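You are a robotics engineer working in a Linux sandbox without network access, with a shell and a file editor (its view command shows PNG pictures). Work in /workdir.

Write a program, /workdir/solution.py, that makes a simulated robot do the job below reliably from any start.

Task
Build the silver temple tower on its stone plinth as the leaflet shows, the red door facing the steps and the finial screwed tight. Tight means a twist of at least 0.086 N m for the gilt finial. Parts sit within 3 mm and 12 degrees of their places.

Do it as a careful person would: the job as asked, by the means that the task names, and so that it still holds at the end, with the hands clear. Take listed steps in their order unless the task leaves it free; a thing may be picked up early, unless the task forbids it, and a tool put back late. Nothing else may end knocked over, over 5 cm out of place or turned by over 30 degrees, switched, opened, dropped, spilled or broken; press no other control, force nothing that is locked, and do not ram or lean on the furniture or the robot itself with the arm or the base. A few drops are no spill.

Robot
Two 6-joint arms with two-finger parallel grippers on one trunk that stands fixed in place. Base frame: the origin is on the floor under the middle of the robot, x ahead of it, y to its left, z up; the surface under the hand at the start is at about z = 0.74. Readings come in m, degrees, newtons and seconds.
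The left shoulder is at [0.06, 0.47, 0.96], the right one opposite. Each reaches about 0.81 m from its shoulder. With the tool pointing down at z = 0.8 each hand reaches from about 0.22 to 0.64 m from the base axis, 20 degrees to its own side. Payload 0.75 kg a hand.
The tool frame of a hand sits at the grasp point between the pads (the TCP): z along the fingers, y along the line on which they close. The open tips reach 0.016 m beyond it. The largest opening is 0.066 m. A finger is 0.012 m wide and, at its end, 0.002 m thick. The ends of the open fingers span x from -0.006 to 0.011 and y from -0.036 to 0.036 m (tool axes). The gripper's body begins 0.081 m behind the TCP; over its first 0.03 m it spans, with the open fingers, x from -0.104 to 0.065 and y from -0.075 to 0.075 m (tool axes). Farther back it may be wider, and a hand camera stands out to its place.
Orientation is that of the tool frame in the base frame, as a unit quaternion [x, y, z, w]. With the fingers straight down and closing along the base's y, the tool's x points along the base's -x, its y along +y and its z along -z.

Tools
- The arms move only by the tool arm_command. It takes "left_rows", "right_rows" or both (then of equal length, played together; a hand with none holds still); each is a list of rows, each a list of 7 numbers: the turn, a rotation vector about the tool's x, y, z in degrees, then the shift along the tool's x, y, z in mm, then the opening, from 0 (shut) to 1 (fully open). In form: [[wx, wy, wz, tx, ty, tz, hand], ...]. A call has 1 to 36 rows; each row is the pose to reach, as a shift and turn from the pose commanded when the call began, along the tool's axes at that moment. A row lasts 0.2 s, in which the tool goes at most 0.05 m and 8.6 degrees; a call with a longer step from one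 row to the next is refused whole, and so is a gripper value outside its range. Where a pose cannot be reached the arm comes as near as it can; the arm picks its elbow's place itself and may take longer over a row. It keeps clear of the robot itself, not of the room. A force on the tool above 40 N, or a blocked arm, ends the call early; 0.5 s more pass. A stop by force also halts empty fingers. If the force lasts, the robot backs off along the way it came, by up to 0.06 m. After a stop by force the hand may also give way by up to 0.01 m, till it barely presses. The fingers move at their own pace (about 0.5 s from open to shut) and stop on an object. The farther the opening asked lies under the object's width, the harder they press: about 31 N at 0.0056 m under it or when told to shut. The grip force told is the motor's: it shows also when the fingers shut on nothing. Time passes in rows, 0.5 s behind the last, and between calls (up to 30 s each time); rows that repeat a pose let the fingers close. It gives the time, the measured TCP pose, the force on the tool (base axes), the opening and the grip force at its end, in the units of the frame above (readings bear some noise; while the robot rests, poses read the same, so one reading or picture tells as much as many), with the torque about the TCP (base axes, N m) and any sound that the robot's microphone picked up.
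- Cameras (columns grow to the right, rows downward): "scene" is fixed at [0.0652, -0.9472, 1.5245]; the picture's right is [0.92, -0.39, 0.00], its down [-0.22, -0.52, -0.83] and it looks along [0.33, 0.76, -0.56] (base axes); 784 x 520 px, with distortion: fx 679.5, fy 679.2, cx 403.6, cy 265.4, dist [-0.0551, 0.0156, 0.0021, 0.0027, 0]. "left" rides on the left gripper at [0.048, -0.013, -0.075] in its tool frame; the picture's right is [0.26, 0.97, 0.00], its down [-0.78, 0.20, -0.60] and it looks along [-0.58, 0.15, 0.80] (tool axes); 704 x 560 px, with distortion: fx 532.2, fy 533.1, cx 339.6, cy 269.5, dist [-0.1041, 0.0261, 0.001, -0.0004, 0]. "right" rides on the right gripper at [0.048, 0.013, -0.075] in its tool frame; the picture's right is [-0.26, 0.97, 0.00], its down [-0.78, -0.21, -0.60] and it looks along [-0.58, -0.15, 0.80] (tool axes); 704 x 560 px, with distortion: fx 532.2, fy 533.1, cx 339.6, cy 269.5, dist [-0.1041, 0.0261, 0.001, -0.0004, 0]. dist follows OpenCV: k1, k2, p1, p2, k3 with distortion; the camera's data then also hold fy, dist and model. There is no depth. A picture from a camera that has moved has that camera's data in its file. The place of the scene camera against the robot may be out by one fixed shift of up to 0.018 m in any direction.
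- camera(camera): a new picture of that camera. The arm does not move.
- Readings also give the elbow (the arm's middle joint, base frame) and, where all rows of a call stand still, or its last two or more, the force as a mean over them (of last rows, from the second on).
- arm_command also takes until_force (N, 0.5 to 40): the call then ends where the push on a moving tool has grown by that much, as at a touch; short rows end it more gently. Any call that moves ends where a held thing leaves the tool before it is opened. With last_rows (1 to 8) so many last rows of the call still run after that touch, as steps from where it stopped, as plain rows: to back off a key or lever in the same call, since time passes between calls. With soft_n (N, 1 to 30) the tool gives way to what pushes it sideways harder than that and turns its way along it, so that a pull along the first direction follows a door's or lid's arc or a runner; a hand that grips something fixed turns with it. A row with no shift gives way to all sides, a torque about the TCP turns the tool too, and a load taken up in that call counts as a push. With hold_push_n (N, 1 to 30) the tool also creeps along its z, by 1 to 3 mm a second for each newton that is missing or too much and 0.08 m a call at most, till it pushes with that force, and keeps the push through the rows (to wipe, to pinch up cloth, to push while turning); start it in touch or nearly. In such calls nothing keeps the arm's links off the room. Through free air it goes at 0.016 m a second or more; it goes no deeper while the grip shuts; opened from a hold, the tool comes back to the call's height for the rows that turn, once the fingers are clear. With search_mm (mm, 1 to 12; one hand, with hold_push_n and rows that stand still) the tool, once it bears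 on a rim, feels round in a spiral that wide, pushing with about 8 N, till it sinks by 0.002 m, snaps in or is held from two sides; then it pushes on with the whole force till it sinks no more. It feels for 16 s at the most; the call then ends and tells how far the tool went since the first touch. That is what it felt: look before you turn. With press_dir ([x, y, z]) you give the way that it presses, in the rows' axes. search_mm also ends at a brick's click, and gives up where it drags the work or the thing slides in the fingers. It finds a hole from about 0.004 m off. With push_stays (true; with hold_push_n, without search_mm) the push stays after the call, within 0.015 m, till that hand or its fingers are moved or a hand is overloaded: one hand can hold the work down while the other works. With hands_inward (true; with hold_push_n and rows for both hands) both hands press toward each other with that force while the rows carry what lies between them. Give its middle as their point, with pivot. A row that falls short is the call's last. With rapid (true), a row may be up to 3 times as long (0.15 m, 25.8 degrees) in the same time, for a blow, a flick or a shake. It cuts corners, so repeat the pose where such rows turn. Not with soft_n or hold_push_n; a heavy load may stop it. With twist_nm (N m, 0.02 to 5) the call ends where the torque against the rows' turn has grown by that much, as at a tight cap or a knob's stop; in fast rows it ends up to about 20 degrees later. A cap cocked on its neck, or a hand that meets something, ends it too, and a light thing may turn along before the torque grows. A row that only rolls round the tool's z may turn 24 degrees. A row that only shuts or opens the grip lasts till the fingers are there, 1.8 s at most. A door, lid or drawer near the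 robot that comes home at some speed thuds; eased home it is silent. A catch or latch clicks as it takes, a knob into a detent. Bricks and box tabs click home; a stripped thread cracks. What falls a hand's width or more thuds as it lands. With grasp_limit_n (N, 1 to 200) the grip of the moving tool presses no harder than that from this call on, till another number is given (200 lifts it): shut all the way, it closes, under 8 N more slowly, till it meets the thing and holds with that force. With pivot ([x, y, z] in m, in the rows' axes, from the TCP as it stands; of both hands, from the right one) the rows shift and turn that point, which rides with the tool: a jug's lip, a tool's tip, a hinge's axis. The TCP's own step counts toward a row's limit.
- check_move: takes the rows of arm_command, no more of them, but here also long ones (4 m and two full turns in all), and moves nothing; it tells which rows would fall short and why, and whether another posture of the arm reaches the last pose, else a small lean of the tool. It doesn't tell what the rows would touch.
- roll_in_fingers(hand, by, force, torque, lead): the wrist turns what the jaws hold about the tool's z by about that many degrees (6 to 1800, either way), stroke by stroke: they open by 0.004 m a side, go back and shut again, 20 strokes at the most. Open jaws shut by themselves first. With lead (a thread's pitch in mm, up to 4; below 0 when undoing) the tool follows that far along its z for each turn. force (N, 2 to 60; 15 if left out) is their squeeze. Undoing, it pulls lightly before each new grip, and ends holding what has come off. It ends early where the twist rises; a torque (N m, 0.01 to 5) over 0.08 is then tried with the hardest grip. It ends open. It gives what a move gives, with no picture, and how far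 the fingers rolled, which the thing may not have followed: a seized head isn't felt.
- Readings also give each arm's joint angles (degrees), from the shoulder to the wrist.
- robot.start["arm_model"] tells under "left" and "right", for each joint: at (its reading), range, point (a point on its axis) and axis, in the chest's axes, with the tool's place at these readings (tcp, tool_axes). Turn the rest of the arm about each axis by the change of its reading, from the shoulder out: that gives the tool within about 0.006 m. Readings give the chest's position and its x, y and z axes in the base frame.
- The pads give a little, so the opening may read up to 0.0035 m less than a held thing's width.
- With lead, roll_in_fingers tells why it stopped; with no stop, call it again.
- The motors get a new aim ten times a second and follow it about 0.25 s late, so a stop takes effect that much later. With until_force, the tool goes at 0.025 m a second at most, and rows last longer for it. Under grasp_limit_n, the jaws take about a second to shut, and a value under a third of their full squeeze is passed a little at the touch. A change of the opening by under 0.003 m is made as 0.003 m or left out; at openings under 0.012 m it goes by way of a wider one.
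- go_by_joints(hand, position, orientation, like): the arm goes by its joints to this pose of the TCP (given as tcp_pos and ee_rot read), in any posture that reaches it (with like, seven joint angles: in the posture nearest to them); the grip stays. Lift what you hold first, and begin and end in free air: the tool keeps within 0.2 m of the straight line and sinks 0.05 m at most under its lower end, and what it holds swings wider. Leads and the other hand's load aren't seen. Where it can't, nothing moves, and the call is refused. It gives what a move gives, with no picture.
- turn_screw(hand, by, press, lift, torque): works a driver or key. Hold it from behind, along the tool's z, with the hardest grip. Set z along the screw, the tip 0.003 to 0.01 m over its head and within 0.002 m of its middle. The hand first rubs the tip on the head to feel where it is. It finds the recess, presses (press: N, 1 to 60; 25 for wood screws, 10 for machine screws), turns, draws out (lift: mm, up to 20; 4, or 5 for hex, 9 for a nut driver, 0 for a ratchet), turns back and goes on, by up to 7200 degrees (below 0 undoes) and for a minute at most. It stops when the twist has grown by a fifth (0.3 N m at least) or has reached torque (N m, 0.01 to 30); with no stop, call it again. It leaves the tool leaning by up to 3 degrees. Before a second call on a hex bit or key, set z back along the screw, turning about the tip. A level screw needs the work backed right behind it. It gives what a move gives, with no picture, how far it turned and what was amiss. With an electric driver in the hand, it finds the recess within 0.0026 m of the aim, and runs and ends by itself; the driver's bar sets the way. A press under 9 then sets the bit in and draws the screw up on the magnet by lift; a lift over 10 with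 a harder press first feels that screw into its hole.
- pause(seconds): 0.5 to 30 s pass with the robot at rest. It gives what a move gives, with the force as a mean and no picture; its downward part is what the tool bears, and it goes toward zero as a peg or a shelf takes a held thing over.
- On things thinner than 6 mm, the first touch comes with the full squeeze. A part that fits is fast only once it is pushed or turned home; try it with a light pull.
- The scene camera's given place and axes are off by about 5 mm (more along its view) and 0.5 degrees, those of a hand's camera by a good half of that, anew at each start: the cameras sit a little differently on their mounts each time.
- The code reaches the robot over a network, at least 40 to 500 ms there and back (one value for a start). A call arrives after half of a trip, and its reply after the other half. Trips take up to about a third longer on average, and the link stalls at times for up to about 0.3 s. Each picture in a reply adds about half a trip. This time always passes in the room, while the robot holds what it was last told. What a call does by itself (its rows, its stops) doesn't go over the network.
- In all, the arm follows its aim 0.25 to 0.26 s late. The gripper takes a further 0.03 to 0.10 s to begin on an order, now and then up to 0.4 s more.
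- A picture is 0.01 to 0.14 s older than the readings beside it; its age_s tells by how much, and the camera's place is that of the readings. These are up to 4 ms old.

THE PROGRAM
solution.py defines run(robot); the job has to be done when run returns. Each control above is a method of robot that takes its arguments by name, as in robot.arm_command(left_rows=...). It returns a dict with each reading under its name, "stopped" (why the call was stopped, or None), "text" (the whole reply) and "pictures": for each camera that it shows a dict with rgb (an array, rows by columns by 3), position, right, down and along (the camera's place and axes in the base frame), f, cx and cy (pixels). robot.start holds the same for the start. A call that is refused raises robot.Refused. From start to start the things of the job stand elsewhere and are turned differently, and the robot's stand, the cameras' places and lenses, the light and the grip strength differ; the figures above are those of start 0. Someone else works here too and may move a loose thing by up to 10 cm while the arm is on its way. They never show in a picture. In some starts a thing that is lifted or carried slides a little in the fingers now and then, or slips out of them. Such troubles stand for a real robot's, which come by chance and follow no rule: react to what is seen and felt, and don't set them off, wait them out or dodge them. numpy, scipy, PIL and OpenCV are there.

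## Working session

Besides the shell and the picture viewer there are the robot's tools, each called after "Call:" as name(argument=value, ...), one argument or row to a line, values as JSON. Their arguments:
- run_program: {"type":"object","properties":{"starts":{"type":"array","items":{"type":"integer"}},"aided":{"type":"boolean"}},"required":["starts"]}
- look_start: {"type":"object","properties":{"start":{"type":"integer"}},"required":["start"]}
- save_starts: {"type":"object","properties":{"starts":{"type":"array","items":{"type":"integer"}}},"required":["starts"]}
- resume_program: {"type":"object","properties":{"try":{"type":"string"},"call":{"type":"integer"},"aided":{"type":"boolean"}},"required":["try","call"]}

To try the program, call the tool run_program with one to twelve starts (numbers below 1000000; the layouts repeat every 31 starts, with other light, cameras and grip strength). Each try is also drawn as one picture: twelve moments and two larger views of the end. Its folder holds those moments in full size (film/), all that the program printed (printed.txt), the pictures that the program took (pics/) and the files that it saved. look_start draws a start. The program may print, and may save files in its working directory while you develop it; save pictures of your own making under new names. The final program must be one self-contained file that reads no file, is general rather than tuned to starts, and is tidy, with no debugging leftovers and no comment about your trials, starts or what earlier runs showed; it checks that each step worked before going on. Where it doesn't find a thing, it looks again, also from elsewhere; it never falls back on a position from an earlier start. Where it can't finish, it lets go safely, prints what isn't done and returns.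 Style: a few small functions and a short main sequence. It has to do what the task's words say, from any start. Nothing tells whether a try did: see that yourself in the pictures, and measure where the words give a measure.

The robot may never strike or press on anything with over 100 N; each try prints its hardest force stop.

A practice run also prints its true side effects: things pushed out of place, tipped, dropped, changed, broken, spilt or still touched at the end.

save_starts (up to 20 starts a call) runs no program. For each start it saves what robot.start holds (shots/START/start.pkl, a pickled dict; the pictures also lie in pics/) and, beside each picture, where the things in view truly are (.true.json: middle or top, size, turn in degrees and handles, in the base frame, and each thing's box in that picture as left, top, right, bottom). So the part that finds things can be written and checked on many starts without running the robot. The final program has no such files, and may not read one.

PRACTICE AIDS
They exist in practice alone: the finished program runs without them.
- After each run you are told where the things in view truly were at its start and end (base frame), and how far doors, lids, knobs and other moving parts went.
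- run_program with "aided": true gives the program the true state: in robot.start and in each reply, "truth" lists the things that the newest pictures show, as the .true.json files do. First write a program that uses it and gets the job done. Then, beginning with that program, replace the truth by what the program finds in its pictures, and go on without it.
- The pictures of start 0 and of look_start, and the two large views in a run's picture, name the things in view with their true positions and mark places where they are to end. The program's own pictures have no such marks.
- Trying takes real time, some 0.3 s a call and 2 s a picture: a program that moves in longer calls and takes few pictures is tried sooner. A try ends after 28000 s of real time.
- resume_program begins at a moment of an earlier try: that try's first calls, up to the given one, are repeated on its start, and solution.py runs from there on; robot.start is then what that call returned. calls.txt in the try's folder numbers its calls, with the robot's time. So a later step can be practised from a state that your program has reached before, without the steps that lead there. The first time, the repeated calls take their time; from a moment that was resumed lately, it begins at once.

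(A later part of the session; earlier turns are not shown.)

Call:
run_program(
  starts=[211,212,213,214,215,216,217,218,219,220,221,222],
  aided=true,
)

```text
start 211: the program ran to its end; ended at 2524 s after 1154 calls; force stops 6, the hardest at 40 N; side effects: none; picture: runs/029_start211/film.png
truly, at the start (base frame, m): stone plinth middle [0.476, 0.02, 0.851], turned -165.0 degrees; silver terrace middle [0.409, -0.136, 0.747], turned -10.0 degrees; silver shrine room middle [0.258, -0.025, 0.755], turned -124.0 degrees; widest silver roof middle [0.418, 0.175, 0.748], turned 65.0 degrees; gilt spacer middle [0.592, 0.176, 0.745], turned 43.0 degrees; wide silver roof middle [0.277, -0.145, 0.748], turned 12.0 degrees; gilt spacer middle [0.304, 0.212, 0.745], turned 156.0 degrees; medium silver roof middle [0.324, 0.114, 0.748], turned 5.0 degrees; gilt spacer middle [0.461, -0.199, 0.745], turned -19.0 degrees; narrow silver roof middle [0.302, -0.277, 0.748], turned -52.0 degrees; gilt spacer middle [0.604, -0.106, 0.745], turned -166.0 degrees; narrowest silver roof middle [0.341, -0.067, 0.748], turned -157.0 degrees; silver crown block middle [0.582, -0.318, 0.745], turned 142.0 degrees; gilt finial middle [0.494, 0.246, 0.749], turned -67.0 degrees; yellow calico mop middle [0.325, -0.405, 0.748], turned -90.0 degrees; small brass gear middle [0.357, 0.445, 0.752], turned -90.0 degrees
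truly, at the end (base frame, m): stone plinth middle [0.444, 0.127, 0.851], turned -165.0 degrees; silver terrace middle [0.446, 0.118, 0.775], turned -165.0 degrees; widest silver roof middle [0.446, 0.118, 0.82], turned -165.0 degrees; wide silver roof middle [0.446, 0.118, 0.848], turned 14.0 degrees; medium silver roof middle [0.446, 0.118, 0.876], turned -166.0 degrees; narrow silver roof middle [0.446, 0.118, 0.904], turned -167.0 degrees; narrowest silver roof middle [0.446, 0.118, 0.932], turned -169.0 degrees; silver crown block middle [0.446, 0.118, 0.946], turned 11.0 degrees; gilt finial middle [0.446, 0.118, 0.969], turned -65.0 degrees; knurled steel nut middle [0.272, 0.44, 0.753], turned -90.0 degrees; knurled steel nut middle [0.272, 0.495, 0.753], turned -90.0 degrees; yellow calico mop middle [0.325, -0.405, 0.748], turned -90.0 degrees; knurled steel nut middle [0.272, 0.55, 0.753], turned -90.0 degrees; steel roller middle [0.46, 0.475, 0.765], turned -2.0 degrees; knurled steel nut middle [0.272, 0.605, 0.753], turned -90.0 degrees; duster middle [0.466, -0.511, 0.758], its own corners [[0.551, -0.454, 0.744], [0.538, -0.532, 0.766], [0.374, -0.563, 0.744], [0.419, -0.432, 0.741]], 26% lying open
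321   [call 321 arm_command stopped: stopped in row 5 (left hand): the held thing left the tool; the commanded pose is now the measured one]
321 Trying again, as stopped in row 5 (left hand): the held thing left the tool; the commanded pose is now the measured one.
586 Trying again, as the narrow roof is not where it should be.
939   [call 939 arm_command stopped: stopped in row 5 (left hand): the force on the tool passed its limit at 40 N (the readings are from after the stop); the commanded pose is now the measured one]
941   [call 941 arm_command stopped: stopped in row 3 (left hand): the force on the tool passed its limit at 40 N (the readings are from after the stop); the commanded pose is now the measured one]
943   [call 943 arm_command stopped: stopped in row 13 (left hand): the force on the tool passed its limit at 40 N (the readings are from after the stop); the commanded pose is now the measured one]
946   [call 946 arm_command stopped: stopped in row 3 (left hand): the force on the tool passed its limit at 40 N (the readings are from after the stop); the commanded pose is now the measured one]
948   [call 948 arm_command stopped: stopped in row 5 (left hand): the force on the tool passed its limit at 40 N (the readings are from after the stop); the commanded pose is now the measured one]
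948 Trying again, as stopped in row 5 (left hand): the force on the tool passed its limit at 40 N (the readings are from after the stop); the commanded pose is now the measured one.
955   [call 955 arm_command stopped: stopped in row 4 (left hand): the force on the tool passed its limit at 40 N (the readings are from after the stop); the commanded pose is now the measured one]
1153 The tower is built and the finial is tight.

start 212: the program ran to its end; ended at 2165 s after 1150 calls; force stops 0; side effects: none; picture: runs/029_start212/film.png
truly, at the start (base frame, m): stone plinth middle [0.439, -0.02, 0.851], turned -2.0 degrees; silver terrace middle [0.557, -0.171, 0.747], turned 75.0 degrees; silver shrine room middle [0.303, -0.059, 0.755], turned 77.0 degrees; widest silver roof middle [0.295, 0.102, 0.748], turned -5.0 degrees; gilt spacer middle [0.588, 0.132, 0.745], turned 20.0 degrees; wide silver roof middle [0.317, -0.177, 0.748], turned 60.0 degrees; gilt spacer middle [0.569, 0.211, 0.745], turned 11.0 degrees; medium silver roof middle [0.378, 0.207, 0.748], turned -133.0 degrees; gilt spacer middle [0.408, -0.149, 0.745], turned -142.0 degrees; narrow silver roof middle [0.548, -0.077, 0.748], turned 21.0 degrees; gilt spacer middle [0.648, 0.238, 0.745], turned 169.0 degrees; narrowest silver roof middle [0.386, -0.231, 0.748], turned -70.0 degrees; silver crown block middle [0.599, -0.039, 0.745], turned -5.0 degrees; gilt finial middle [0.412, 0.288, 0.749], turned 16.0 degrees; knurled steel nut middle [0.322, 0.49, 0.753], turned -90.0 degrees; red polish stick middle [0.309, -0.37, 0.767], turned -100.0 degrees
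truly, at the end (base frame, m): stone plinth middle [0.4, 0.082, 0.851], turned -4.0 degrees; silver terrace middle [0.4, 0.09, 0.775], turned 85.0 degrees; widest silver roof middle [0.4, 0.091, 0.82], turned -94.0 degrees; wide silver roof middle [0.4, 0.091, 0.848], turned -4.0 degrees; medium silver roof middle [0.4, 0.091, 0.876], turned -94.0 degrees; narrow silver roof middle [0.4, 0.091, 0.904], turned 85.0 degrees; narrowest silver roof middle [0.4, 0.091, 0.932], turned 174.0 degrees; silver crown block middle [0.4, 0.09, 0.946], turned 85.0 degrees; gilt finial middle [0.4, 0.091, 0.969], turned 134.0 degrees; red polish stick middle [0.309, -0.37, 0.767], turned -100.0 degrees; knurled steel nut middle [0.322, 0.49, 0.753], turned -90.0 degrees; knurled steel nut middle [0.322, 0.545, 0.753], turned -90.0 degrees; white finishing mop middle [0.375, -0.425, 0.748], turned -90.0 degrees; black bristle mop middle [0.375, -0.495, 0.748], turned -90.0 degrees; small brass gear middle [0.407, 0.495, 0.752], turned -90.0 degrees; yellow calico mop middle [0.375, -0.355, 0.748], turned -90.0 degrees
97 Trying again, as the terrace has been pushed back in the fingers.
503 Trying again, as the medium roof is not between the pads, which are 0 mm apart.
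1149 The tower is built and the finial is tight.

start 213: the program ran to its end; ended at 3800 s after 1890 calls; force stops 0; side effects: none; picture: runs/029_start213/film.png
truly, at the start (base frame, m): stone plinth middle [0.565, -0.025, 0.851], turned -156.0 degrees; silver terrace middle [0.54, -0.219, 0.747], turned 119.0 degrees; silver shrine room middle [0.624, 0.308, 0.755], turned -9.0 degrees; widest silver roof middle [0.473, 0.256, 0.748], turned 170.0 degrees; gilt spacer middle [0.434, 0.14, 0.745], turned -115.0 degrees; wide silver roof middle [0.423, -0.091, 0.748], turned 19.0 degrees; gilt spacer middle [0.422, 0.333, 0.745], turned -159.0 degrees; medium silver roof middle [0.582, 0.203, 0.748], turned 170.0 degrees; gilt spacer middle [0.329, -0.205, 0.745], turned 171.0 degrees; narrow silver roof middle [0.344, -0.018, 0.748], turned -95.0 degrees; gilt spacer middle [0.427, 0.381, 0.745], turned -18.0 degrees; narrowest silver roof middle [0.488, 0.137, 0.748], turned -43.0 degrees; silver crown block middle [0.435, 0.095, 0.745], turned -153.0 degrees; gilt finial middle [0.462, -0.202, 0.749], turned 14.0 degrees; small brass gear middle [0.407, 0.495, 0.752], turned -90.0 degrees; knurled steel nut middle [0.322, 0.49, 0.753], turned -90.0 degrees
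truly, at the end (base frame, m): stone plinth middle [0.45, -0.12, 0.851], turned -162.0 degrees; silver terrace middle [0.453, -0.128, 0.775], turned 108.0 degrees; silver shrine room middle [0.453, -0.129, 0.797], turned -162.0 degrees; widest silver roof middle [0.453, -0.129, 0.82], turned 18.0 degrees; wide silver roof middle [0.453, -0.129, 0.848], turned -162.0 degrees; gilt spacer middle [0.453, -0.129, 0.89], turned -162.0 degrees; medium silver roof middle [0.453, -0.129, 0.876], turned -72.0 degrees; narrow silver roof middle [0.453, -0.129, 0.904], turned -163.0 degrees; gilt spacer middle [0.453, -0.129, 0.918], turned -74.0 degrees; narrowest silver roof middle [0.453, -0.129, 0.932], turned -165.0 degrees; silver crown block middle [0.453, -0.129, 0.946], turned -164.0 degrees; gilt finial middle [0.453, -0.129, 0.969], turned 2.0 degrees; blue polish stick middle [0.309, -0.434, 0.767], turned -93.0 degrees; tan polish stick middle [0.309, -0.498, 0.767], turned -86.0 degrees; red polish stick middle [0.309, -0.37, 0.767], turned -100.0 degrees; knurled steel nut middle [0.322, 0.49, 0.753], turned -90.0 degrees
237   [call 237 arm_command stopped: stopped in row 8 (right hand): the held thing left the tool; the commanded pose is now the measured one]
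237 Trying again, as stopped in row 8 (right hand): the held thing left the tool; the commanded pose is now the measured one.
306   [call 306 arm_command stopped: stopped in row 8 (right hand): the held thing left the tool; the commanded pose is now the measured one]
306 Trying again, as stopped in row 8 (right hand): the held thing left the tool; the commanded pose is now the measured one.
1077 Trying again, as the narrowest roof has been pushed back in the fingers.
1185 Trying again, as the narrowest roof has been pushed back in the fingers.
1274 Trying again, as the narrowest roof has been pushed back in the fingers.
1373 Trying again, as the narrowest roof has been pushed back in the fingers.
1474 Trying again, as the narrowest roof has been pushed back in the fingers.
1889 The tower is built and the finial is tight.

start 214: the program ran to its end; ended at 2427 s after 1044 calls; force stops 1, the hardest at 40 N; side effects: none; picture: runs/029_start214/film.png
truly, at the start (base frame, m): stone plinth middle [0.396, 0.065, 0.851], turned 171.0 degrees; silver terrace middle [0.513, -0.27, 0.747], turned -161.0 degrees; silver shrine room middle [0.256, 0.119, 0.755], turned -153.0 degrees; widest silver roof middle [0.54, 0.041, 0.748], turned 131.0 degrees; gilt spacer middle [0.341, -0.055, 0.745], turned 76.0 degrees; wide silver roof middle [0.475, -0.158, 0.748], turned 49.0 degrees; gilt spacer middle [0.535, 0.168, 0.745], turned 39.0 degrees; medium silver roof middle [0.401, -0.06, 0.748], turned 90.0 degrees; gilt spacer middle [0.477, -0.09, 0.745], turned 102.0 degrees; narrow silver roof middle [0.558, -0.177, 0.748], turned -110.0 degrees; gilt spacer middle [0.304, 0.178, 0.745], turned -166.0 degrees; narrowest silver roof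 middle [0.266, -0.31, 0.748], turned -156.0 degrees; silver crown block middle [0.393, -0.212, 0.745], turned 80.0 degrees; gilt finial middle [0.3, -0.184, 0.749], turned 82.0 degrees; yellow calico mop middle [0.325, -0.405, 0.748], turned -90.0 degrees; red polish stick middle [0.259, -0.42, 0.767], turned -100.0 degrees
truly, at the end (base frame, m): stone plinth middle [0.383, 0.08, 0.851], turned 172.0 degrees; silver terrace middle [0.382, 0.072, 0.775], turned 172.0 degrees; widest silver roof middle [0.381, 0.072, 0.82], turned 171.0 degrees; wide silver roof middle [0.381, 0.072, 0.848], turned 171.0 degrees; medium silver roof middle [0.381, 0.072, 0.876], turned 172.0 degrees; narrow silver roof middle [0.381, 0.072, 0.904], turned -99.0 degrees; narrowest silver roof middle [0.381, 0.072, 0.932], turned 81.0 degrees; silver crown block middle [0.393, -0.212, 0.745], turned 80.0 degrees; gilt finial middle [0.3, -0.184, 0.749], turned 82.0 degrees; red polish stick middle [0.259, -0.42, 0.767], turned -100.0 degrees; blue polish stick middle [0.259, -0.484, 0.767], turned -93.0 degrees; tan polish stick middle [0.259, -0.548, 0.767], turned -86.0 degrees; knurled steel nut middle [0.272, 0.44, 0.753], turned -90.0 degrees; knurled steel nut middle [0.272, 0.495, 0.753], turned -90.0 degrees; white finishing mop middle [0.325, -0.475, 0.748], turned -90.0 degrees; yellow calico mop middle [0.325, -0.405, 0.748], turned -90.0 degrees
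197 Trying again, as the widest roof is not between the pads, which are 0 mm apart.
614   [call 614 arm_command stopped: stopped in row 5 (left hand): the force on the tool passed its limit at 40 N (the readings are from after the stop); the commanded pose is now the measured one]
717 Trying again, as the narrowest roof is not to be seen on the tower.
771 Trying again, as the narrowest roof is not where it should be.
826 Trying again, as the narrowest roof is not where it should be.
879 Trying again, as the narrowest roof cannot be taken where it is.
931 Trying again, as the narrowest roof cannot be taken where it is.
983 Trying again, as the narrowest roof cannot be taken where it is.
1035 Trying again, as the narrowest roof cannot be taken where it is.
1043 Not done: the narrowest roof is not on the tower, the crown block is not on the tower, the finial is not on the tower, the finial is not tight.

start 215: the program ran to its end; ended at 1620 s after 866 calls; force stops 0; side effects: none; picture: runs/029_start215/film.png
truly, at the start (base frame, m): stone plinth middle [0.445, -0.002, 0.851], turned -55.0 degrees; silver terrace middle [0.53, -0.181, 0.747], turned 99.0 degrees; silver shrine room middle [0.599, 0.228, 0.755], turned 142.0 degrees; widest silver roof middle [0.359, 0.286, 0.748], turned -158.0 degrees; gilt spacer middle [0.547, 0.179, 0.745], turned 84.0 degrees; wide silver roof middle [0.611, 0.087, 0.748], turned -156.0 degrees; gilt spacer middle [0.322, 0.005, 0.745], turned 113.0 degrees; medium silver roof middle [0.394, 0.16, 0.748], turned -57.0 degrees; gilt spacer middle [0.465, -0.241, 0.745], turned -23.0 degrees; narrow silver roof middle [0.35, -0.183, 0.748], turned 116.0 degrees; gilt spacer middle [0.56, -0.001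, 0.745], turned 146.0 degrees; narrowest silver roof middle [0.41, -0.241, 0.748], turned -96.0 degrees; silver crown block middle [0.32, 0.145, 0.745], turned -160.0 degrees; gilt finial middle [0.308, -0.083, 0.749], turned -44.0 degrees; yellow calico mop middle [0.375, -0.355, 0.748], turned -90.0 degrees; knurled steel nut middle [0.322, 0.49, 0.753], turned -90.0 degrees
truly, at the end (base frame, m): stone plinth middle [0.393, 0.073, 0.851], turned -55.0 degrees; widest silver roof middle [0.4, 0.078, 0.82], turned -145.0 degrees; wide silver roof middle [0.4, 0.078, 0.848], turned -55.0 degrees; medium silver roof middle [0.4, 0.077, 0.876], turned 124.0 degrees; narrow silver roof middle [0.4, 0.077, 0.904], turned -57.0 degrees; narrowest silver roof middle [0.4, 0.077, 0.932], turned 122.0 degrees; silver crown block middle [0.4, 0.077, 0.946], turned -59.0 degrees; gilt finial middle [0.4, 0.078, 0.969], turned 120.0 degrees; knurled steel nut middle [0.322, 0.49, 0.753], turned -90.0 degrees; duster middle [0.516, -0.46, 0.758], its own corners [[0.601, -0.404, 0.744], [0.588, -0.482, 0.766], [0.424, -0.513, 0.744], [0.469, -0.382, 0.741]], 26% lying open
865 The tower is built and the finial is tight.

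start 216: the program ran to its end; ended at 2377 s after 1128 calls; force stops 0; side effects: none; picture: runs/029_start216/film.png
truly, at the start (base frame, m): stone plinth middle [0.502, 0.068, 0.851], turned 92.0 degrees; silver terrace middle [0.585, -0.042, 0.747], turned 104.0 degrees; silver shrine room middle [0.493, -0.09, 0.755], turned -11.0 degrees; widest silver roof middle [0.29, 0.084, 0.748], turned 97.0 degrees; gilt spacer middle [0.597, 0.071, 0.745], turned -31.0 degrees; wide silver roof middle [0.386, -0.186, 0.748], turned 127.0 degrees; gilt spacer middle [0.393, 0.303, 0.745], turned -122.0 degrees; medium silver roof middle [0.455, 0.215, 0.748], turned 2.0 degrees; gilt spacer middle [0.636, -0.149, 0.745], turned -115.0 degrees; narrow silver roof middle [0.369, 0.049, 0.748], turned -106.0 degrees; gilt spacer middle [0.652, 0.246, 0.745], turned 118.0 degrees; narrowest silver roof middle [0.324, 0.268, 0.748], turned 136.0 degrees; silver crown block middle [0.419, -0.123, 0.745], turned 5.0 degrees; gilt finial middle [0.41, -0.047, 0.749], turned 134.0 degrees; red polish stick middle [0.309, -0.32, 0.767], turned -100.0 degrees; yellow calico mop middle [0.375, -0.305, 0.748], turned -90.0 degrees
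truly, at the end (base frame, m): stone plinth middle [0.411, 0.082, 0.851], turned 89.0 degrees; silver terrace middle [0.403, 0.081, 0.775], turned 178.0 degrees; widest silver roof middle [0.403, 0.082, 0.82], turned 178.0 degrees; wide silver roof middle [0.403, 0.082, 0.848], turned -92.0 degrees; medium silver roof middle [0.403, 0.082, 0.876], turned -92.0 degrees; narrow silver roof middle [0.403, 0.082, 0.904], turned 86.0 degrees; narrowest silver roof middle [0.403, 0.081, 0.932], turned 174.0 degrees; silver crown block middle [0.403, 0.081, 0.945], turned 83.0 degrees; gilt finial middle [0.402, 0.082, 0.968], turned -168.0 degrees; tan polish stick middle [0.309, -0.448, 0.767], turned -86.0 degrees; green polish stick middle [0.309, -0.512, 0.767], turned -79.0 degrees; blue polish stick middle [0.309, -0.384, 0.767], turned -93.0 degrees; red polish stick middle [0.309, -0.32, 0.767], turned -100.0 degrees; black bristle mop middle [0.375, -0.445, 0.748], turned -90.0 degrees; purple rouge mop middle [0.375, -0.515, 0.748], turned -90.0 degrees; white finishing mop middle [0.375, -0.375, 0.748], turned -90.0 degrees
239 Trying again, as the widest roof is not where it should be.
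380   [call 380 arm_command stopped: stopped in row 5 (right hand): the held thing left the tool; the commanded pose is now the measured one]
380 Trying again, as stopped in row 5 (right hand): the held thing left the tool; the commanded pose is now the measured one.
656 Trying again, as the narrow roof has been pushed back in the fingers.
1127 The tower is built and the finial is tight.

start 217: the program ran to its end; ended at 1700 s after 868 calls; force stops 0; side effects: none; picture: runs/029_start217/film.png
truly, at the start (base frame, m): stone plinth middle [0.417, 0.02, 0.851], turned 99.0 degrees; silver terrace middle [0.539, 0.017, 0.747], turned -13.0 degrees; silver shrine room middle [0.292, -0.177, 0.755], turned -87.0 degrees; widest silver roof middle [0.3, 0.16, 0.748], turned -104.0 degrees; gilt spacer middle [0.257, -0.011, 0.745], turned -95.0 degrees; wide silver roof middle [0.533, -0.24, 0.748], turned -129.0 degrees; gilt spacer middle [0.534, 0.178, 0.745], turned 150.0 degrees; medium silver roof middle [0.307, 0.303, 0.748], turned -74.0 degrees; gilt spacer middle [0.29, -0.106, 0.745], turned 72.0 degrees; narrow silver roof middle [0.604, -0.133, 0.748], turned 16.0 degrees; gilt spacer middle [0.479, -0.168, 0.745], turned 140.0 degrees; narrowest silver roof middle [0.355, -0.276, 0.748], turned 144.0 degrees; silver crown block middle [0.311, -0.044, 0.745], turned 19.0 degrees; gilt finial middle [0.467, -0.088, 0.749], turned 21.0 degrees; small brass gear middle [0.357, 0.445, 0.752], turned -90.0 degrees; knurled steel nut middle [0.272, 0.44, 0.753], turned -90.0 degrees
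truly, at the end (base frame, m): stone plinth middle [0.376, 0.06, 0.851], turned 98.0 degrees; silver terrace middle [0.367, 0.059, 0.775], turned 7.0 degrees; widest silver roof middle [0.367, 0.059, 0.82], turned 7.0 degrees; wide silver roof middle [0.367, 0.059, 0.848], turned -83.0 degrees; medium silver roof middle [0.367, 0.059, 0.876], turned 97.0 degrees; narrow silver roof middle [0.367, 0.059, 0.904], turned 96.0 degrees; narrowest silver roof middle [0.367, 0.059, 0.932], turned 94.0 degrees; silver crown block middle [0.367, 0.058, 0.946], turned 3.0 degrees; gilt finial middle [0.367, 0.059, 0.969], turned -144.0 degrees; knurled steel nut middle [0.272, 0.44, 0.753], turned -90.0 degrees; knurled steel nut middle [0.272, 0.495, 0.753], turned -90.0 degrees; small brass gear middle [0.357, 0.445, 0.752], turned -90.0 degrees; yellow calico mop middle [0.325, -0.405, 0.748], turned -90.0 degrees; knurled steel nut middle [0.272, 0.55, 0.753], turned -90.0 degrees; small brass gear middle [0.357, 0.52, 0.752], turned -90.0 degrees; steel roller middle [0.46, 0.475, 0.765], turned -2.0 degrees
205 Trying again, as the spacer is not between the pads, which are 0 mm apart.
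867 The tower is built and the finial is tight.

start 218: the program ran to its end; ended at 1431 s after 841 calls; force stops 0; side effects: none; picture: runs/029_start218/film.png
truly, at the start (base frame, m): stone plinth middle [0.425, 0.028, 0.851], turned 125.0 degrees; silver terrace middle [0.483, -0.129, 0.747], turned 88.0 degrees; silver shrine room middle [0.574, 0.275, 0.755], turned 109.0 degrees; widest silver roof middle [0.408, 0.282, 0.748], turned -134.0 degrees; gilt spacer middle [0.263, 0.38, 0.745], turned -157.0 degrees; wide silver roof middle [0.34, -0.183, 0.748], turned -103.0 degrees; gilt spacer middle [0.588, 0.101, 0.745], turned -156.0 degrees; medium silver roof middle [0.48, 0.181, 0.748], turned 11.0 degrees; gilt spacer middle [0.306, 0.14, 0.745], turned 43.0 degrees; narrow silver roof middle [0.262, -0.16, 0.748], turned 177.0 degrees; gilt spacer middle [0.263, -0.013, 0.745], turned -26.0 degrees; narrowest silver roof middle [0.549, 0.177, 0.748], turned 97.0 degrees; silver crown block middle [0.314, 0.191, 0.745], turned 137.0 degrees; gilt finial middle [0.502, 0.272, 0.749], turned 53.0 degrees; small brass gear middle [0.357, 0.545, 0.752], turned -90.0 degrees; knurled steel nut middle [0.272, 0.54, 0.753], turned -90.0 degrees
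truly, at the end (base frame, m): stone plinth middle [0.387, 0.066, 0.851], turned 121.0 degrees; silver terrace middle [0.379, 0.06, 0.775], turned 30.0 degrees; widest silver roof middle [0.379, 0.061, 0.82], turned -150.0 degrees; wide silver roof middle [0.379, 0.061, 0.848], turned 120.0 degrees; medium silver roof middle [0.379, 0.061, 0.876], turned 120.0 degrees; narrow silver roof middle [0.379, 0.061, 0.904], turned 28.0 degrees; narrowest silver roof middle [0.379, 0.061, 0.932], turned -155.0 degrees; silver crown block middle [0.379, 0.061, 0.945], turned -65.0 degrees; gilt finial middle [0.379, 0.061, 0.968], turned -128.0 degrees; tan polish stick middle [0.259, -0.448, 0.767], turned -86.0 degrees; blue polish stick middle [0.259, -0.384, 0.767], turned -93.0 degrees; green polish stick middle [0.259, -0.512, 0.767], turned -79.0 degrees; black bristle mop middle [0.325, -0.445, 0.748], turned -90.0 degrees; knurled steel nut middle [0.272, 0.54, 0.753], turned -90.0 degrees; red polish stick middle [0.259, -0.32, 0.767], turned -100.0 degrees; purple rouge mop middle [0.325, -0.515, 0.748], turned -90.0 degrees
840 The tower is built and the finial is tight.

start 219: the program ran to its end; ended at 1700 s after 865 calls; force stops 0; side effects: none; picture: runs/029_start219/film.png
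truly, at the start (base frame, m): stone plinth middle [0.329, 0.027, 0.851], turned -97.0 degrees; silver terrace middle [0.482, 0.073, 0.747], turned 65.0 degrees; silver shrine room middle [0.343, 0.159, 0.755], turned 60.0 degrees; widest silver roof middle [0.24, 0.266, 0.748], turned -88.0 degrees; gilt spacer middle [0.467, 0.354, 0.745], turned 137.0 degrees; wide silver roof middle [0.497, -0.055, 0.748], turned -20.0 degrees; gilt spacer middle [0.549, 0.079, 0.745], turned -80.0 degrees; medium silver roof middle [0.463, 0.205, 0.748], turned -34.0 degrees; gilt spacer middle [0.407, -0.17, 0.745], turned 123.0 degrees; narrow silver roof middle [0.392, -0.245, 0.748], turned 141.0 degrees; gilt spacer middle [0.185, 0.125, 0.745], turned 93.0 degrees; narrowest silver roof middle [0.209, 0.005, 0.748], turned 47.0 degrees; silver crown block middle [0.249, -0.265, 0.745], turned -25.0 degrees; gilt finial middle [0.235, -0.079, 0.749], turned 178.0 degrees; yellow calico mop middle [0.275, -0.355, 0.748], turned -90.0 degrees; red polish stick middle [0.209, -0.37, 0.767], turned -100.0 degrees
truly, at the end (base frame, m): stone plinth middle [0.34, 0.05, 0.851], turned -99.0 degrees; silver terrace middle [0.348, 0.048, 0.775], turned 81.0 degrees; widest silver roof middle [0.349, 0.048, 0.82], turned -9.0 degrees; wide silver roof middle [0.349, 0.048, 0.848], turned -10.0 degrees; medium silver roof middle [0.349, 0.048, 0.876], turned -10.0 degrees; narrow silver roof middle [0.348, 0.048, 0.904], turned 80.0 degrees; narrowest silver roof middle [0.348, 0.048, 0.932], turned -12.0 degrees; silver crown block middle [0.348, 0.048, 0.946], turned 167.0 degrees; gilt finial middle [0.349, 0.048, 0.969], turned 36.0 degrees; blue polish stick middle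 [0.209, -0.434, 0.767], turned -93.0 degrees; tan polish stick middle [0.209, -0.498, 0.767], turned -86.0 degrees; steel roller middle [0.41, 0.525, 0.765], turned -2.0 degrees; small brass gear middle [0.307, 0.495, 0.752], turned -90.0 degrees; knurled steel nut middle [0.222, 0.49, 0.753], turned -90.0 degrees; red polish stick middle [0.209, -0.37, 0.767], turned -100.0 degrees; white finishing mop middle [0.275, -0.425, 0.748], turned -90.0 degrees
138   [call 138 arm_command stopped: stopped in row 8 (left hand): the held thing left the tool; the commanded pose is now the measured one]
138 Trying again, as stopped in row 8 (left hand): the held thing left the tool; the commanded pose is now the measured one.
864 The tower is built and the finial is tight.

start 220: the program ran to its end; ended at 2612 s after 1262 calls; force stops 0; side effects: none; picture: runs/029_start220/film.png
truly, at the start (base frame, m): stone plinth middle [0.502, -0.097, 0.851], turned 13.0 degrees; silver terrace middle [0.464, -0.265, 0.747], turned 123.0 degrees; silver shrine room middle [0.479, 0.105, 0.755], turned 30.0 degrees; widest silver roof middle [0.334, 0.132, 0.748], turned -88.0 degrees; gilt spacer middle [0.308, -0.054, 0.745], turned -89.0 degrees; wide silver roof middle [0.353, -0.329, 0.748], turned 121.0 degrees; gilt spacer middle [0.252, -0.022, 0.745], turned -122.0 degrees; medium silver roof middle [0.372, -0.176, 0.748], turned -124.0 degrees; gilt spacer middle [0.444, -0.385, 0.745], turned 165.0 degrees; narrow silver roof middle [0.257, -0.313, 0.748], turned 4.0 degrees; gilt spacer middle [0.397, 0.027, 0.745], turned -66.0 degrees; narrowest silver roof middle [0.313, -0.422, 0.748], turned -22.0 degrees; silver crown block middle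 [0.263, 0.035, 0.745], turned -36.0 degrees; gilt finial middle [0.257, 0.122, 0.749], turned -134.0 degrees; knurled steel nut middle [0.272, 0.34, 0.753], turned -90.0 degrees; small brass gear middle [0.357, 0.345, 0.752], turned -90.0 degrees
truly, at the end (base frame, m): stone plinth middle [0.444, -0.135, 0.851], turned 18.0 degrees; silver terrace middle [0.441, -0.127, 0.775], turned 107.0 degrees; silver shrine room middle [0.441, -0.127, 0.797], turned 17.0 degrees; widest silver roof middle [0.441, -0.127, 0.82], turned -73.0 degrees; wide silver roof middle [0.441, -0.127, 0.848], turned 107.0 degrees; medium silver roof middle [0.441, -0.127, 0.876], turned -163.0 degrees; gilt spacer middle [0.441, -0.127, 0.918], turned 105.0 degrees; narrow silver roof middle [0.441, -0.126, 0.904], turned -164.0 degrees; narrowest silver roof middle [0.441, -0.127, 0.932], turned 104.0 degrees; silver crown block middle [0.441, -0.127, 0.946], turned -78.0 degrees; gilt finial middle [0.441, -0.127, 0.969], turned -114.0 degrees; red polish stick middle [0.259, -0.52, 0.767], turned -100.0 degrees; knurled steel nut middle [0.272, 0.45, 0.753], turned -90.0 degrees; knurled steel nut middle [0.272, 0.395, 0.753], turned -90.0 degrees; knurled steel nut middle [0.272, 0.505, 0.753], turned -90.0 degrees; yellow calico mop middle [0.325, -0.505, 0.748], turned -90.0 degrees
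722 Trying again, as the finial is not to be seen on the tower.
775 Trying again, as the finial cannot be taken where it is.
827 Trying again, as the finial cannot be taken where it is.
879 Trying again, as the finial cannot be taken where it is.
931 Trying again, as the finial cannot be taken where it is.
1261 The tower is built and the finial is tight.

start 221: the program ran to its end; ended at 1363 s after 811 calls; force stops 0; side effects: none; picture: runs/029_start221/film.png
truly, at the start (base frame, m): stone plinth middle [0.509, -0.042, 0.851], turned 93.0 degrees; silver terrace middle [0.575, -0.211, 0.747], turned -134.0 degrees; silver shrine room middle [0.382, 0.107, 0.755], turned 148.0 degrees; widest silver roof middle [0.472, 0.183, 0.748], turned 150.0 degrees; gilt spacer middle [0.453, 0.108, 0.745], turned 88.0 degrees; wide silver roof middle [0.371, -0.217, 0.748], turned 11.0 degrees; gilt spacer middle [0.419, 0.29, 0.745], turned -6.0 degrees; medium silver roof middle [0.345, 0.221, 0.748], turned -157.0 degrees; gilt spacer middle [0.315, -0.313, 0.745], turned 131.0 degrees; narrow silver roof middle [0.378, -0.306, 0.748], turned 21.0 degrees; gilt spacer middle [0.562, 0.245, 0.745], turned 34.0 degrees; narrowest silver roof middle [0.487, -0.271, 0.748], turned 31.0 degrees; silver crown block middle [0.246, -0.229, 0.745], turned -162.0 degrees; gilt finial middle [0.274, 0.078, 0.749], turned 63.0 degrees; small brass gear middle [0.357, 0.445, 0.752], turned -90.0 degrees; knurled steel nut middle [0.272, 0.44, 0.753], turned -90.0 degrees
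truly, at the end (base frame, m): stone plinth middle [0.418, -0.101, 0.851], turned 92.0 degrees; silver terrace middle [0.408, -0.101, 0.775], turned -89.0 degrees; widest silver roof middle [0.408, -0.101, 0.82], turned 1.0 degrees; wide silver roof middle [0.408, -0.101, 0.848], turned 91.0 degrees; medium silver roof middle [0.409, -0.101, 0.876], turned 2.0 degrees; narrow silver roof middle [0.408, -0.101, 0.904], turned -180.0 degrees; narrowest silver roof middle [0.408, -0.101, 0.932], turned -91.0 degrees; silver crown block middle [0.408, -0.101, 0.946], turned 88.0 degrees; gilt finial middle [0.409, -0.101, 0.969], turned -122.0 degrees; knurled steel nut middle [0.272, 0.44, 0.753], turned -90.0 degrees; knurled steel nut middle [0.272, 0.495, 0.753], turned -90.0 degrees; small brass gear middle [0.357, 0.445, 0.752], turned -90.0 degrees; knurled steel nut middle [0.272, 0.55, 0.753], turned -90.0 degrees; small brass gear middle [0.357, 0.52, 0.752], turned -90.0 degrees; yellow calico mop middle [0.325, -0.405, 0.748], turned -90.0 degrees; steel roller middle [0.46, 0.475, 0.765], turned -2.0 degrees
810 The tower is built and the finial is tight.

start 222: the program ran to its end; ended at 1700 s after 986 calls; force stops 1, the hardest at 40 N; side effects: none; picture: runs/029_start222/film.png
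truly, at the start (base frame, m): stone plinth middle [0.465, 0.051, 0.851], turned -176.0 degrees; silver terrace middle [0.609, -0.027, 0.747], turned 24.0 degrees; silver shrine room middle [0.617, 0.064, 0.755], turned -10.0 degrees; widest silver roof middle [0.622, 0.285, 0.748], turned 132.0 degrees; gilt spacer middle [0.467, -0.062, 0.745], turned 18.0 degrees; wide silver roof middle [0.537, -0.224, 0.748], turned 97.0 degrees; gilt spacer middle [0.357, 0.222, 0.745], turned -123.0 degrees; medium silver roof middle [0.295, -0.03, 0.748], turned -138.0 degrees; gilt spacer middle [0.552, -0.162, 0.745], turned 17.0 degrees; narrow silver roof middle [0.643, -0.192, 0.748], turned -128.0 degrees; gilt spacer middle [0.416, 0.257, 0.745], turned -155.0 degrees; narrowest silver roof middle [0.358, -0.152, 0.748], turned -163.0 degrees; silver crown block middle [0.444, -0.169, 0.745], turned -100.0 degrees; gilt finial middle [0.43, -0.257, 0.749], turned -53.0 degrees; knurled steel nut middle [0.322, 0.44, 0.753], turned -90.0 degrees; small brass gear middle [0.407, 0.445, 0.752], turned -90.0 degrees
truly, at the end (base frame, m): stone plinth middle [0.366, 0.077, 0.851], turned -176.0 degrees; silver terrace middle [0.366, 0.068, 0.775], turned 94.0 degrees; widest silver roof middle [0.367, 0.068, 0.82], turned 4.0 degrees; wide silver roof middle [0.366, 0.068, 0.848], turned 4.0 degrees; medium silver roof middle [0.366, 0.068, 0.876], turned -176.0 degrees; narrow silver roof middle [0.366, 0.067, 0.904], turned -86.0 degrees; narrowest silver roof middle [0.366, 0.067, 0.932], turned -177.0 degrees; silver crown block middle [0.366, 0.067, 0.946], turned -88.0 degrees; gilt finial middle [0.366, 0.068, 0.969], turned -36.0 degrees; red polish stick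 middle [0.309, -0.42, 0.767], turned -100.0 degrees; knurled steel nut middle [0.322, 0.44, 0.753], turned -90.0 degrees; knurled steel nut middle [0.322, 0.495, 0.753], turned -90.0 degrees; knurled steel nut middle [0.322, 0.55, 0.753], turned -90.0 degrees; white finishing mop middle [0.375, -0.475, 0.748], turned -90.0 degrees; yellow calico mop middle [0.375, -0.405, 0.748], turned -90.0 degrees; small brass gear middle [0.407, 0.445, 0.752], turned -90.0 degrees
76 Trying again, as the terrace is not between the pads, which are 0 mm apart.
190   [call 190 arm_command stopped: stopped in row 3 (left hand): the force on the tool passed its limit at 40 N (the readings are from after the stop); the commanded pose is now the measured one]
382   [call 382 arm_command stopped: stopped in row 10 (right hand): the held thing left the tool; the commanded pose is now the measured one]
382 Trying again, as stopped in row 10 (right hand): the held thing left the tool; the commanded pose is now the measured one.
985 The tower is built and the finial is tight.
```

```bash
cd /workdir && awk '$1>=680' runs/029_start214/notes.txt | cut -c1-330 | head -60
```

```text
 680 held [-0.3  0.8  1.4 -0.  -1.4 -0. ] 0.71
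 684 held [-0.1  0.  -2.3  0.   0.2 -0. ] 1.0
 686 held [ 0.1  0.1  0.2  0.  -0.3 -0. ] 0.85
 686 rod [0.013 0.022] [-0.027 -0.022] [ 0.2 -0.5] 1.05
 692 held [ 0. -0. -0.  0.  0. -0.] 0.85
 700 sink 0.214 [-0.2  0.7 -5.6 -0.4 -0.5 -0.2]
 701 held [ 0.  0.  0.  0. -0.  0.] 0.92
 709 sink 0.2 [ 1.   1.2 -2.6  0.2 -0.2 -0.1]
 710 sink 0.183 [-0.   1.4 -0.1  0.1  0.  -0.3]
 717 refit plinth [ 0.8 -5.9 -0.   0.   0.   0.2] 0.34
 717 sits narrowest roof [-0.2  1.3  0.1  0.   0.  -0.2] 0.13
 717 Trying again, as the narrowest roof is not to be seen on the tower.
 769 plinth [(array([ 0.0015, -0.0039]), array([0.384, 0.076]), np.float64(0.53)), (array([ 0.0096, -0.0099]), array([0.692, 0.1  ]), np.float64(-0.05)), (array([-0.0151, -0.0069]), array([0.172, 0.372]), np.float64(-0.28))]
 769 stray narrowest roof [([0.657, -0.095, 0.757], 2.01), ([0.657, -0.094, 0.757], 1.96), ([0.667, 0.025, 0.757], 1.93), ([0.667, 0.025, 0.757], 1.93), ([0.676, 0.132, 0.757], 1.82), ([0.676, 0.132, 0.757], 1.72), ([0.668, 0.045, 0.757], 1.64), ([0.675, 0.122, 0.757], 1.59), ([0.639, -0.091, 0.757], 1.26)]
 769 stray finial [([0.3, -0.201, 0.749], 2.83), ([0.3, -0.201, 0.749], 2.83), ([0.305, -0.201, 0.749], 2.31), ([0.303, -0.196, 0.74], 2.29), ([0.158, 0.403, 0.749], 1.07), ([0.158, 0.398, 0.749], 1.04), ([0.158, 0.397, 0.749], 1.03), ([0.453, 0.464, 0.749], 0.99), ([0.453, 0.464, 0.749], 0.99)]
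 769 found 3 of 3 plinth [0.386 0.072] 171
 769 MOVE narrowest roof right tilt -48 0 [ 0.649 -0.095  0.753] -> [ 0.603 -0.12   0.757]
 771 refit narrowest roof [ 1.5  0.2 -3.7 -3.1  0.  -1.3] -0.47
 771 Trying again, as the narrowest roof is not where it should be.
 824 plinth [(array([-0.0023, -0.004 ]), array([0.388, 0.076]), np.float64(0.53)), (array([ 0.0092, -0.0107]), array([0.692, 0.1  ]), np.float64(-0.04)), (array([-0.0127, -0.0056]), array([0.172, 0.368]), np.float64(-0.52))]
 824 stray narrowest roof [([0.659, -0.069, 0.757], 2.39), ([0.659, -0.069, 0.757], 2.39), ([0.659, -0.071, 0.757], 2.32), ([0.667, 0.022, 0.757], 1.93), ([0.667, 0.022, 0.757], 1.93), ([0.667, 0.022, 0.757], 1.93), ([0.654, -0.125, 0.757], 1.9), ([0.655, -0.112, 0.757], 1.82), ([0.656, -0.109, 0.757], 1.81)]
 824 stray finial [([0.3, -0.201, 0.749], 2.82), ([0.3, -0.201, 0.749], 2.82), ([0.3, -0.201, 0.749], 2.82), ([0.303, -0.196, 0.74], 2.28), ([0.193, -0.208, 0.749], 1.31), ([0.158, 0.403, 0.749], 1.08), ([0.327, -0.399, 0.74], 1.08), ([0.213, -0.257, 0.749], 1.07), ([0.214, -0.26, 0.749], 1.07)]
 824 found 3 of 3 plinth [0.386 0.072] 171
 824 MOVE narrowest roof right tilt -45 1 [ 0.651 -0.068  0.753] -> [ 0.602 -0.148  0.757]
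 826 refit narrowest roof [-0.8 -4.8  2.  -4.6 -0.  -1.9] -0.47
 826 Trying again, as the narrowest roof is not where it should be.
 879 plinth [(array([-0.0024, -0.004 ]), array([0.388, 0.076]), np.float64(0.54)), (array([ 0.0098, -0.0097]), array([0.692, 0.1  ]), np.float64(-0.03)), (array([-0.0089,  0.0073]), array([0.172, 0.376]), np.float64(-0.45))]
 879 stray narrowest roof [([0.661, -0.041, 0.757], 2.27), ([0.674, -0.039, 0.757], 2.01), ([0.654, -0.126, 0.757], 1.91), ([0.66, -0.056, 0.757], 1.86), ([0.654, -0.124, 0.757], 1.84), ([0.675, 0.133, 0.757], 1.81), ([0.667, 0.055, 0.757], 1.69), ([0.667, 0.055, 0.757], 1.69), ([0.655, -0.119, 0.757], 1.65)]
 879 stray finial [([0.3, -0.201, 0.749], 2.78), ([0.3, -0.201, 0.749], 2.78), ([0.3, -0.201, 0.749], 2.78), ([0.303, -0.196, 0.74], 2.27), ([0.213, -0.269, 0.749], 1.09), ([0.213, -0.277, 0.749], 1.08), ([0.213, -0.257, 0.749], 1.07), ([0.158, 0.402, 0.749], 1.01), ([0.158, 0.4, 0.749], 1.01)]
 879 found 3 of 3 plinth [0.386 0.072] 171
 879 Trying again, as the narrowest roof cannot be taken where it is.
 931 plinth [(array([-0.0023, -0.004 ]), array([0.388, 0.076]), np.float64(0.53)), (array([ 0.0098, -0.0097]), array([0.692, 0.1  ]), np.float64(-0.05)), (array([-0.0086,  0.0101]), array([0.172, 0.372]), np.float64(-0.55))]
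 931 stray narrowest roof [([0.662, -0.031, 0.757], 2.14), ([0.662, -0.031, 0.757], 2.14), ([0.662, -0.031, 0.757], 2.14), ([0.654, -0.125, 0.757], 1.95), ([0.655, -0.124, 0.757], 1.85), ([0.675, 0.133, 0.757], 1.83), ([0.667, 0.045, 0.757], 1.76), ([0.668, 0.055, 0.757], 1.76), ([0.668, 0.055, 0.757], 1.76)]
 931 stray finial [([0.3, -0.201, 0.749], 2.88), ([0.3, -0.201, 0.749], 2.88), ([0.3, -0.201, 0.749], 2.88), ([0.303, -0.196, 0.74], 2.32), ([0.213, -0.283, 0.749], 1.11), ([0.213, -0.271, 0.749], 1.06), ([0.158, 0.396, 0.749], 1.05), ([0.158, 0.396, 0.749], 1.05), ([0.213, -0.275, 0.749], 1.05)]
 931 found 3 of 3 plinth [0.386 0.072] 172
 931 Trying again, as the narrowest roof cannot be taken where it is.
 983 plinth [(array([-0.0023, -0.004 ]), array([0.388, 0.076]), np.float64(0.55)), (array([ 0.0098, -0.0097]), array([0.692, 0.1  ]), np.float64(-0.04)), (array([-0.0085,  0.0093]), array([0.172, 0.372]), np.float64(-0.55))]
 983 stray narrowest roof [([0.663, -0.027, 0.757], 2.47), ([0.664, -0.015, 0.757], 2.18), ([0.664, -0.012, 0.757], 2.09), ([0.662, -0.032, 0.757], 1.96), ([0.676, 0.132, 0.757], 1.9), ([0.676, 0.132, 0.757], 1.9), ([0.655, -0.125, 0.757], 1.89), ([0.675, -0.041, 0.757], 1.81), ([0.662, -0.037, 0.757], 1.8)]
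 983 stray finial [([0.3, -0.201, 0.749], 2.83), ([0.3, -0.201, 0.749], 2.83), ([0.3, -0.201, 0.749], 2.83), ([0.303, -0.196, 0.74], 2.24), ([0.216, 0.256, 0.749], 1.17), ([0.216, 0.258, 0.749], 1.15), ([0.216, 0.258, 0.749], 1.15), ([0.214, -0.276, 0.749], 1.05), ([0.213, -0.265, 0.749], 1.04)]
 983 found 3 of 3 plinth [0.386 0.072] 171
 983 Trying again, as the narrowest roof cannot be taken where it is.
1035 plinth [(array([-0.0023, -0.0039]), array([0.388, 0.076]), np.float64(0.54)), (array([ 0.0097, -0.0097]), array([0.692, 0.1  ]), np.float64(-0.03)), (array([-0.0161, -0.0017]), array([0.172, 0.364]), np.float64(-0.49))]
1035 stray narrowest roof [([0.664, -0.014, 0.757], 2.14), ([0.664, -0.01, 0.757], 2.04), ([0.664, -0.007, 0.757], 1.99), ([0.661, -0.042, 0.757], 1.95), ([0.654, -0.126, 0.757], 1.92), ([0.662, -0.032, 0.757], 1.89), ([0.662, -0.035, 0.757], 1.88), ([0.676, 0.133, 0.757], 1.81), ([0.676, 0.133, 0.757], 1.81)]
1035 stray finial [([0.3, -0.201, 0.749], 2.83), ([0.3, -0.201, 0.749], 2.83), ([0.3, -0.201, 0.749], 2.83), ([0.304, -0.195, 0.74], 2.29), ([0.213, -0.286, 0.749], 1.1), ([0.213, -0.272, 0.749], 1.07), ([0.158, 0.394, 0.749], 1.07), ([0.158, 0.394, 0.749], 1.07), ([0.213, -0.281, 0.749], 1.06)]
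1035 found 3 of 3 plinth [0.386 0.072] 171
1035 Trying again, as the narrowest roof cannot be taken where it is.
1043 Not done: the narrowest roof is not on the tower, the crown block is not on the tower, the finial is not on the tower, the finial is not tight.
```

```bash
cd /workdir && awk '$1>=660 && $1<1060' runs/029_start220/notes.txt | cut -c1-330 | head -70; cat show.py
```

```text
 662 refit finial [ 0.   3.2  0.8 -0.2  0.   0. ] 0.77
 671 at grasp [ 0.8 -1.  -0.7  0.2  0.1 -0.2]
 682 MOVE finial right tilt 0 0 [0.245 0.08  0.758] -> [ 0.446 -0.13   0.951]
 687 refit finial [1.  0.3 0.  0.  0.  0. ] 0.83
 696 at grasp [-0.2 -0.5 -1.4 -0.  -0.2 -0.1]
 699 held [ 0.4  1.6  0.  -0.4  0.  -0. ] 0.81
 703 held [ 0.   0.   0.   0.1 -0.   0. ] 0.72
 705 held [-0.  -0.2  0.  -0.4 -0.   0. ] 0.6
 705 rod [-0.025  0.   ] [ 0.019 -0.016] [ 0.2 -1.4] 0.71
 708 held [0.1 0.2 0.  0.4 0.  0. ] 0.69
 716 sink 0.214 [ 0.1 -0.6  4.8  0.1 -0.7 -0.1]
 717 held [-0.5  0.3  0.2  5.2 -0.   0. ] 0.32
 722 refit plinth [0.5 0.9 0.  0.  0.  0. ] 0.51
 722 sits finial [1.3 0.6 3.8 0.  0.  0. ] -0.22
 722 Trying again, as the finial is not to be seen on the tower.
 775 plinth [(array([0.0032, 0.0008]), array([ 0.444, -0.132]), np.float64(0.62)), (array([ 0.0032, -0.0149]), array([0.628, 0.024]), np.float64(-0.13)), (array([-0.0087,  0.011 ]), array([0.172, 0.38 ]), np.float64(-0.7))]
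 775 stray finial [([0.444, -0.208, 0.749], 2.35), ([0.444, -0.208, 0.749], 2.35), ([0.44, -0.214, 0.74], 2.23), ([0.438, -0.219, 0.749], 1.75), ([0.214, 0.145, 0.749], 1.42), ([0.214, 0.138, 0.749], 1.33), ([0.213, 0.137, 0.749], 1.33), ([0.32, -0.49, 0.749], 0.99), ([0.313, -0.489, 0.749], 0.96)]
 775 found 1 of 1 plinth [ 0.447 -0.131] 15
 775 Trying again, as the finial cannot be taken where it is.
 827 plinth [(array([0.0027, 0.0008]), array([ 0.444, -0.132]), np.float64(0.63)), (array([ 0.0054, -0.0149]), array([0.628, 0.024]), np.float64(-0.13)), (array([-0.0134,  0.0092]), array([0.172, 0.38 ]), np.float64(-0.7))]
 827 stray finial [([0.443, -0.208, 0.749], 2.27), ([0.443, -0.208, 0.749], 2.27), ([0.443, -0.208, 0.749], 2.27), ([0.44, -0.214, 0.74], 2.17), ([0.214, 0.14, 0.749], 1.38), ([0.214, 0.139, 0.749], 1.38), ([0.213, 0.138, 0.749], 1.37), ([0.327, -0.49, 0.749], 1.06), ([0.34, -0.496, 0.749], 1.04)]
 827 found 1 of 1 plinth [ 0.447 -0.131] 15
 827 Trying again, as the finial cannot be taken where it is.
 879 plinth [(array([0.0029, 0.0009]), array([ 0.444, -0.132]), np.float64(0.63)), (array([ 0.0098, -0.0149]), array([0.628, 0.024]), np.float64(-0.18)), (array([-0.0091,  0.011 ]), array([0.172, 0.38 ]), np.float64(-0.71))]
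 879 stray finial [([0.444, -0.208, 0.749], 2.29), ([0.444, -0.208, 0.749], 2.29), ([0.443, -0.208, 0.749], 2.29), ([0.44, -0.214, 0.74], 2.12), ([0.213, 0.124, 0.749], 1.38), ([0.214, 0.143, 0.749], 1.36), ([0.213, 0.135, 0.749], 1.32), ([0.326, -0.489, 0.749], 1.03), ([0.338, -0.494, 0.749], 1.01)]
 879 found 1 of 1 plinth [ 0.447 -0.131] 15
 879 Trying again, as the finial cannot be taken where it is.
 931 plinth [(array([0.0029, 0.0009]), array([ 0.444, -0.132]), np.float64(0.62)), (array([ 0.0041, -0.0154]), array([0.628, 0.024]), np.float64(-0.13)), (array([-0.0136,  0.0088]), array([0.172, 0.376]), np.float64(-0.71))]
 931 stray finial [([0.443, -0.208, 0.749], 2.31), ([0.444, -0.208, 0.749], 2.31), ([0.443, -0.208, 0.749], 2.31), ([0.44, -0.214, 0.74], 2.14), ([0.213, 0.137, 0.749], 1.24), ([0.213, 0.137, 0.749], 1.24), ([0.214, 0.143, 0.749], 1.17), ([0.328, -0.49, 0.749], 1.11), ([0.339, -0.494, 0.749], 1.01)]
 931 found 1 of 1 plinth [ 0.447 -0.131] 15
 931 Trying again, as the finial cannot be taken where it is.
 983 plinth [(array([0.0031, 0.0008]), array([ 0.444, -0.132]), np.float64(0.63)), (array([ 0.0098, -0.0148]), array([0.628, 0.024]), np.float64(-0.19)), (array([-0.0119,  0.0134]), array([0.172, 0.38 ]), np.float64(-0.68))]
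 983 stray finial [([0.443, -0.208, 0.749], 2.29), ([0.443, -0.208, 0.749], 2.29), ([0.443, -0.208, 0.749], 2.29), ([0.44, -0.214, 0.74], 2.11), ([0.327, -0.489, 0.749], 1.06), ([0.324, -0.489, 0.749], 1.04), ([0.191, -0.349, 0.749], 1.0), ([0.191, -0.349, 0.749], 1.0), ([0.337, -0.491, 0.749], 0.99)]
 983 found 1 of 1 plinth [ 0.447 -0.131] 15
 983 MOVE finial right tilt -33 1 [ 0.435 -0.224  0.749] -> [ 0.453 -0.229  0.749]
 987 refit finial [ 0.   1.1 -0.5  2.2  0.  -0. ] 0.74
 994 at grasp [ 0.3 -0.2 -0.2  0.1  0.3 -0. ]
1050 plinth [(array([0.0027, 0.0008]), array([ 0.444, -0.132]), np.float64(0.63)), (array([ 0.004 , -0.0152]), array([0.628, 0.024]), np.float64(-0.11)), (array([-0.0092,  0.0068]), array([0.172, 0.38 ]), np.float64(-0.71))]
1050 stray finial [([0.449, -0.228, 0.749], 2.83), ([0.449, -0.228, 0.749], 2.83), ([0.449, -0.228, 0.749], 2.83), ([0.448, -0.234, 0.74], 2.32), ([0.214, 0.144, 0.749], 1.41), ([0.214, 0.14, 0.749], 1.39), ([0.214, 0.14, 0.749], 1.38), ([0.327, -0.49, 0.749], 1.09), ([0.326, -0.49, 0.749], 1.09)]
1050 found 1 of 1 plinth [ 0.447 -0.131] 15
1050 MOVE finial right tilt -46 0 [ 0.447 -0.246  0.749] -> [ 0.445 -0.245  0.74 ]
1054 refit finial [ 0.   1.2 -0.5  1.7 -0.  -0. ] 0.85
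"""show.py scale cols run:call ... -> v/a.png (raw pictures by call number)"""
import sys,pickle,glob,cv2,numpy as np
sc,cols=float(sys.argv[1]),int(sys.argv[2]); ims=[]
for a in sys.argv[3:]:
    d,cs=a.split(':'); d=glob.glob('runs/'+d)[0]; L=pickle.load(open(d+'/log.pkl','rb')); names=sorted(glob.glob(d+'/pics/*_left.png')+glob.glob(d+'/pics/*_right.png'),key=lambda f:int(f.split('/')[-1].split('_')[0])); cams=[l[1] for l in L[1:] if l[0]=='camera' and l[2]['camera']!='scene']; names=names[len(names)-len(cams):]
    for c in cs.split(','):
        k=max(i for i,x in enumerate(cams) if x<=int(c)); im=cv2.resize(cv2.imread(names[k]),None,fx=sc,fy=sc,interpolation=cv2.INTER_AREA); cv2.putText(im,d[5:]+':'+str(cams[k]),(4,16),0,.5,(0,255,0),1); ims.append(im)
ims+=[ims[0]*0]*(-len(ims)%cols); cv2.imwrite('v/a.png',np.vstack([np.hstack(ims[k:k+cols]) for k in range(0,len(ims),cols)]))
```

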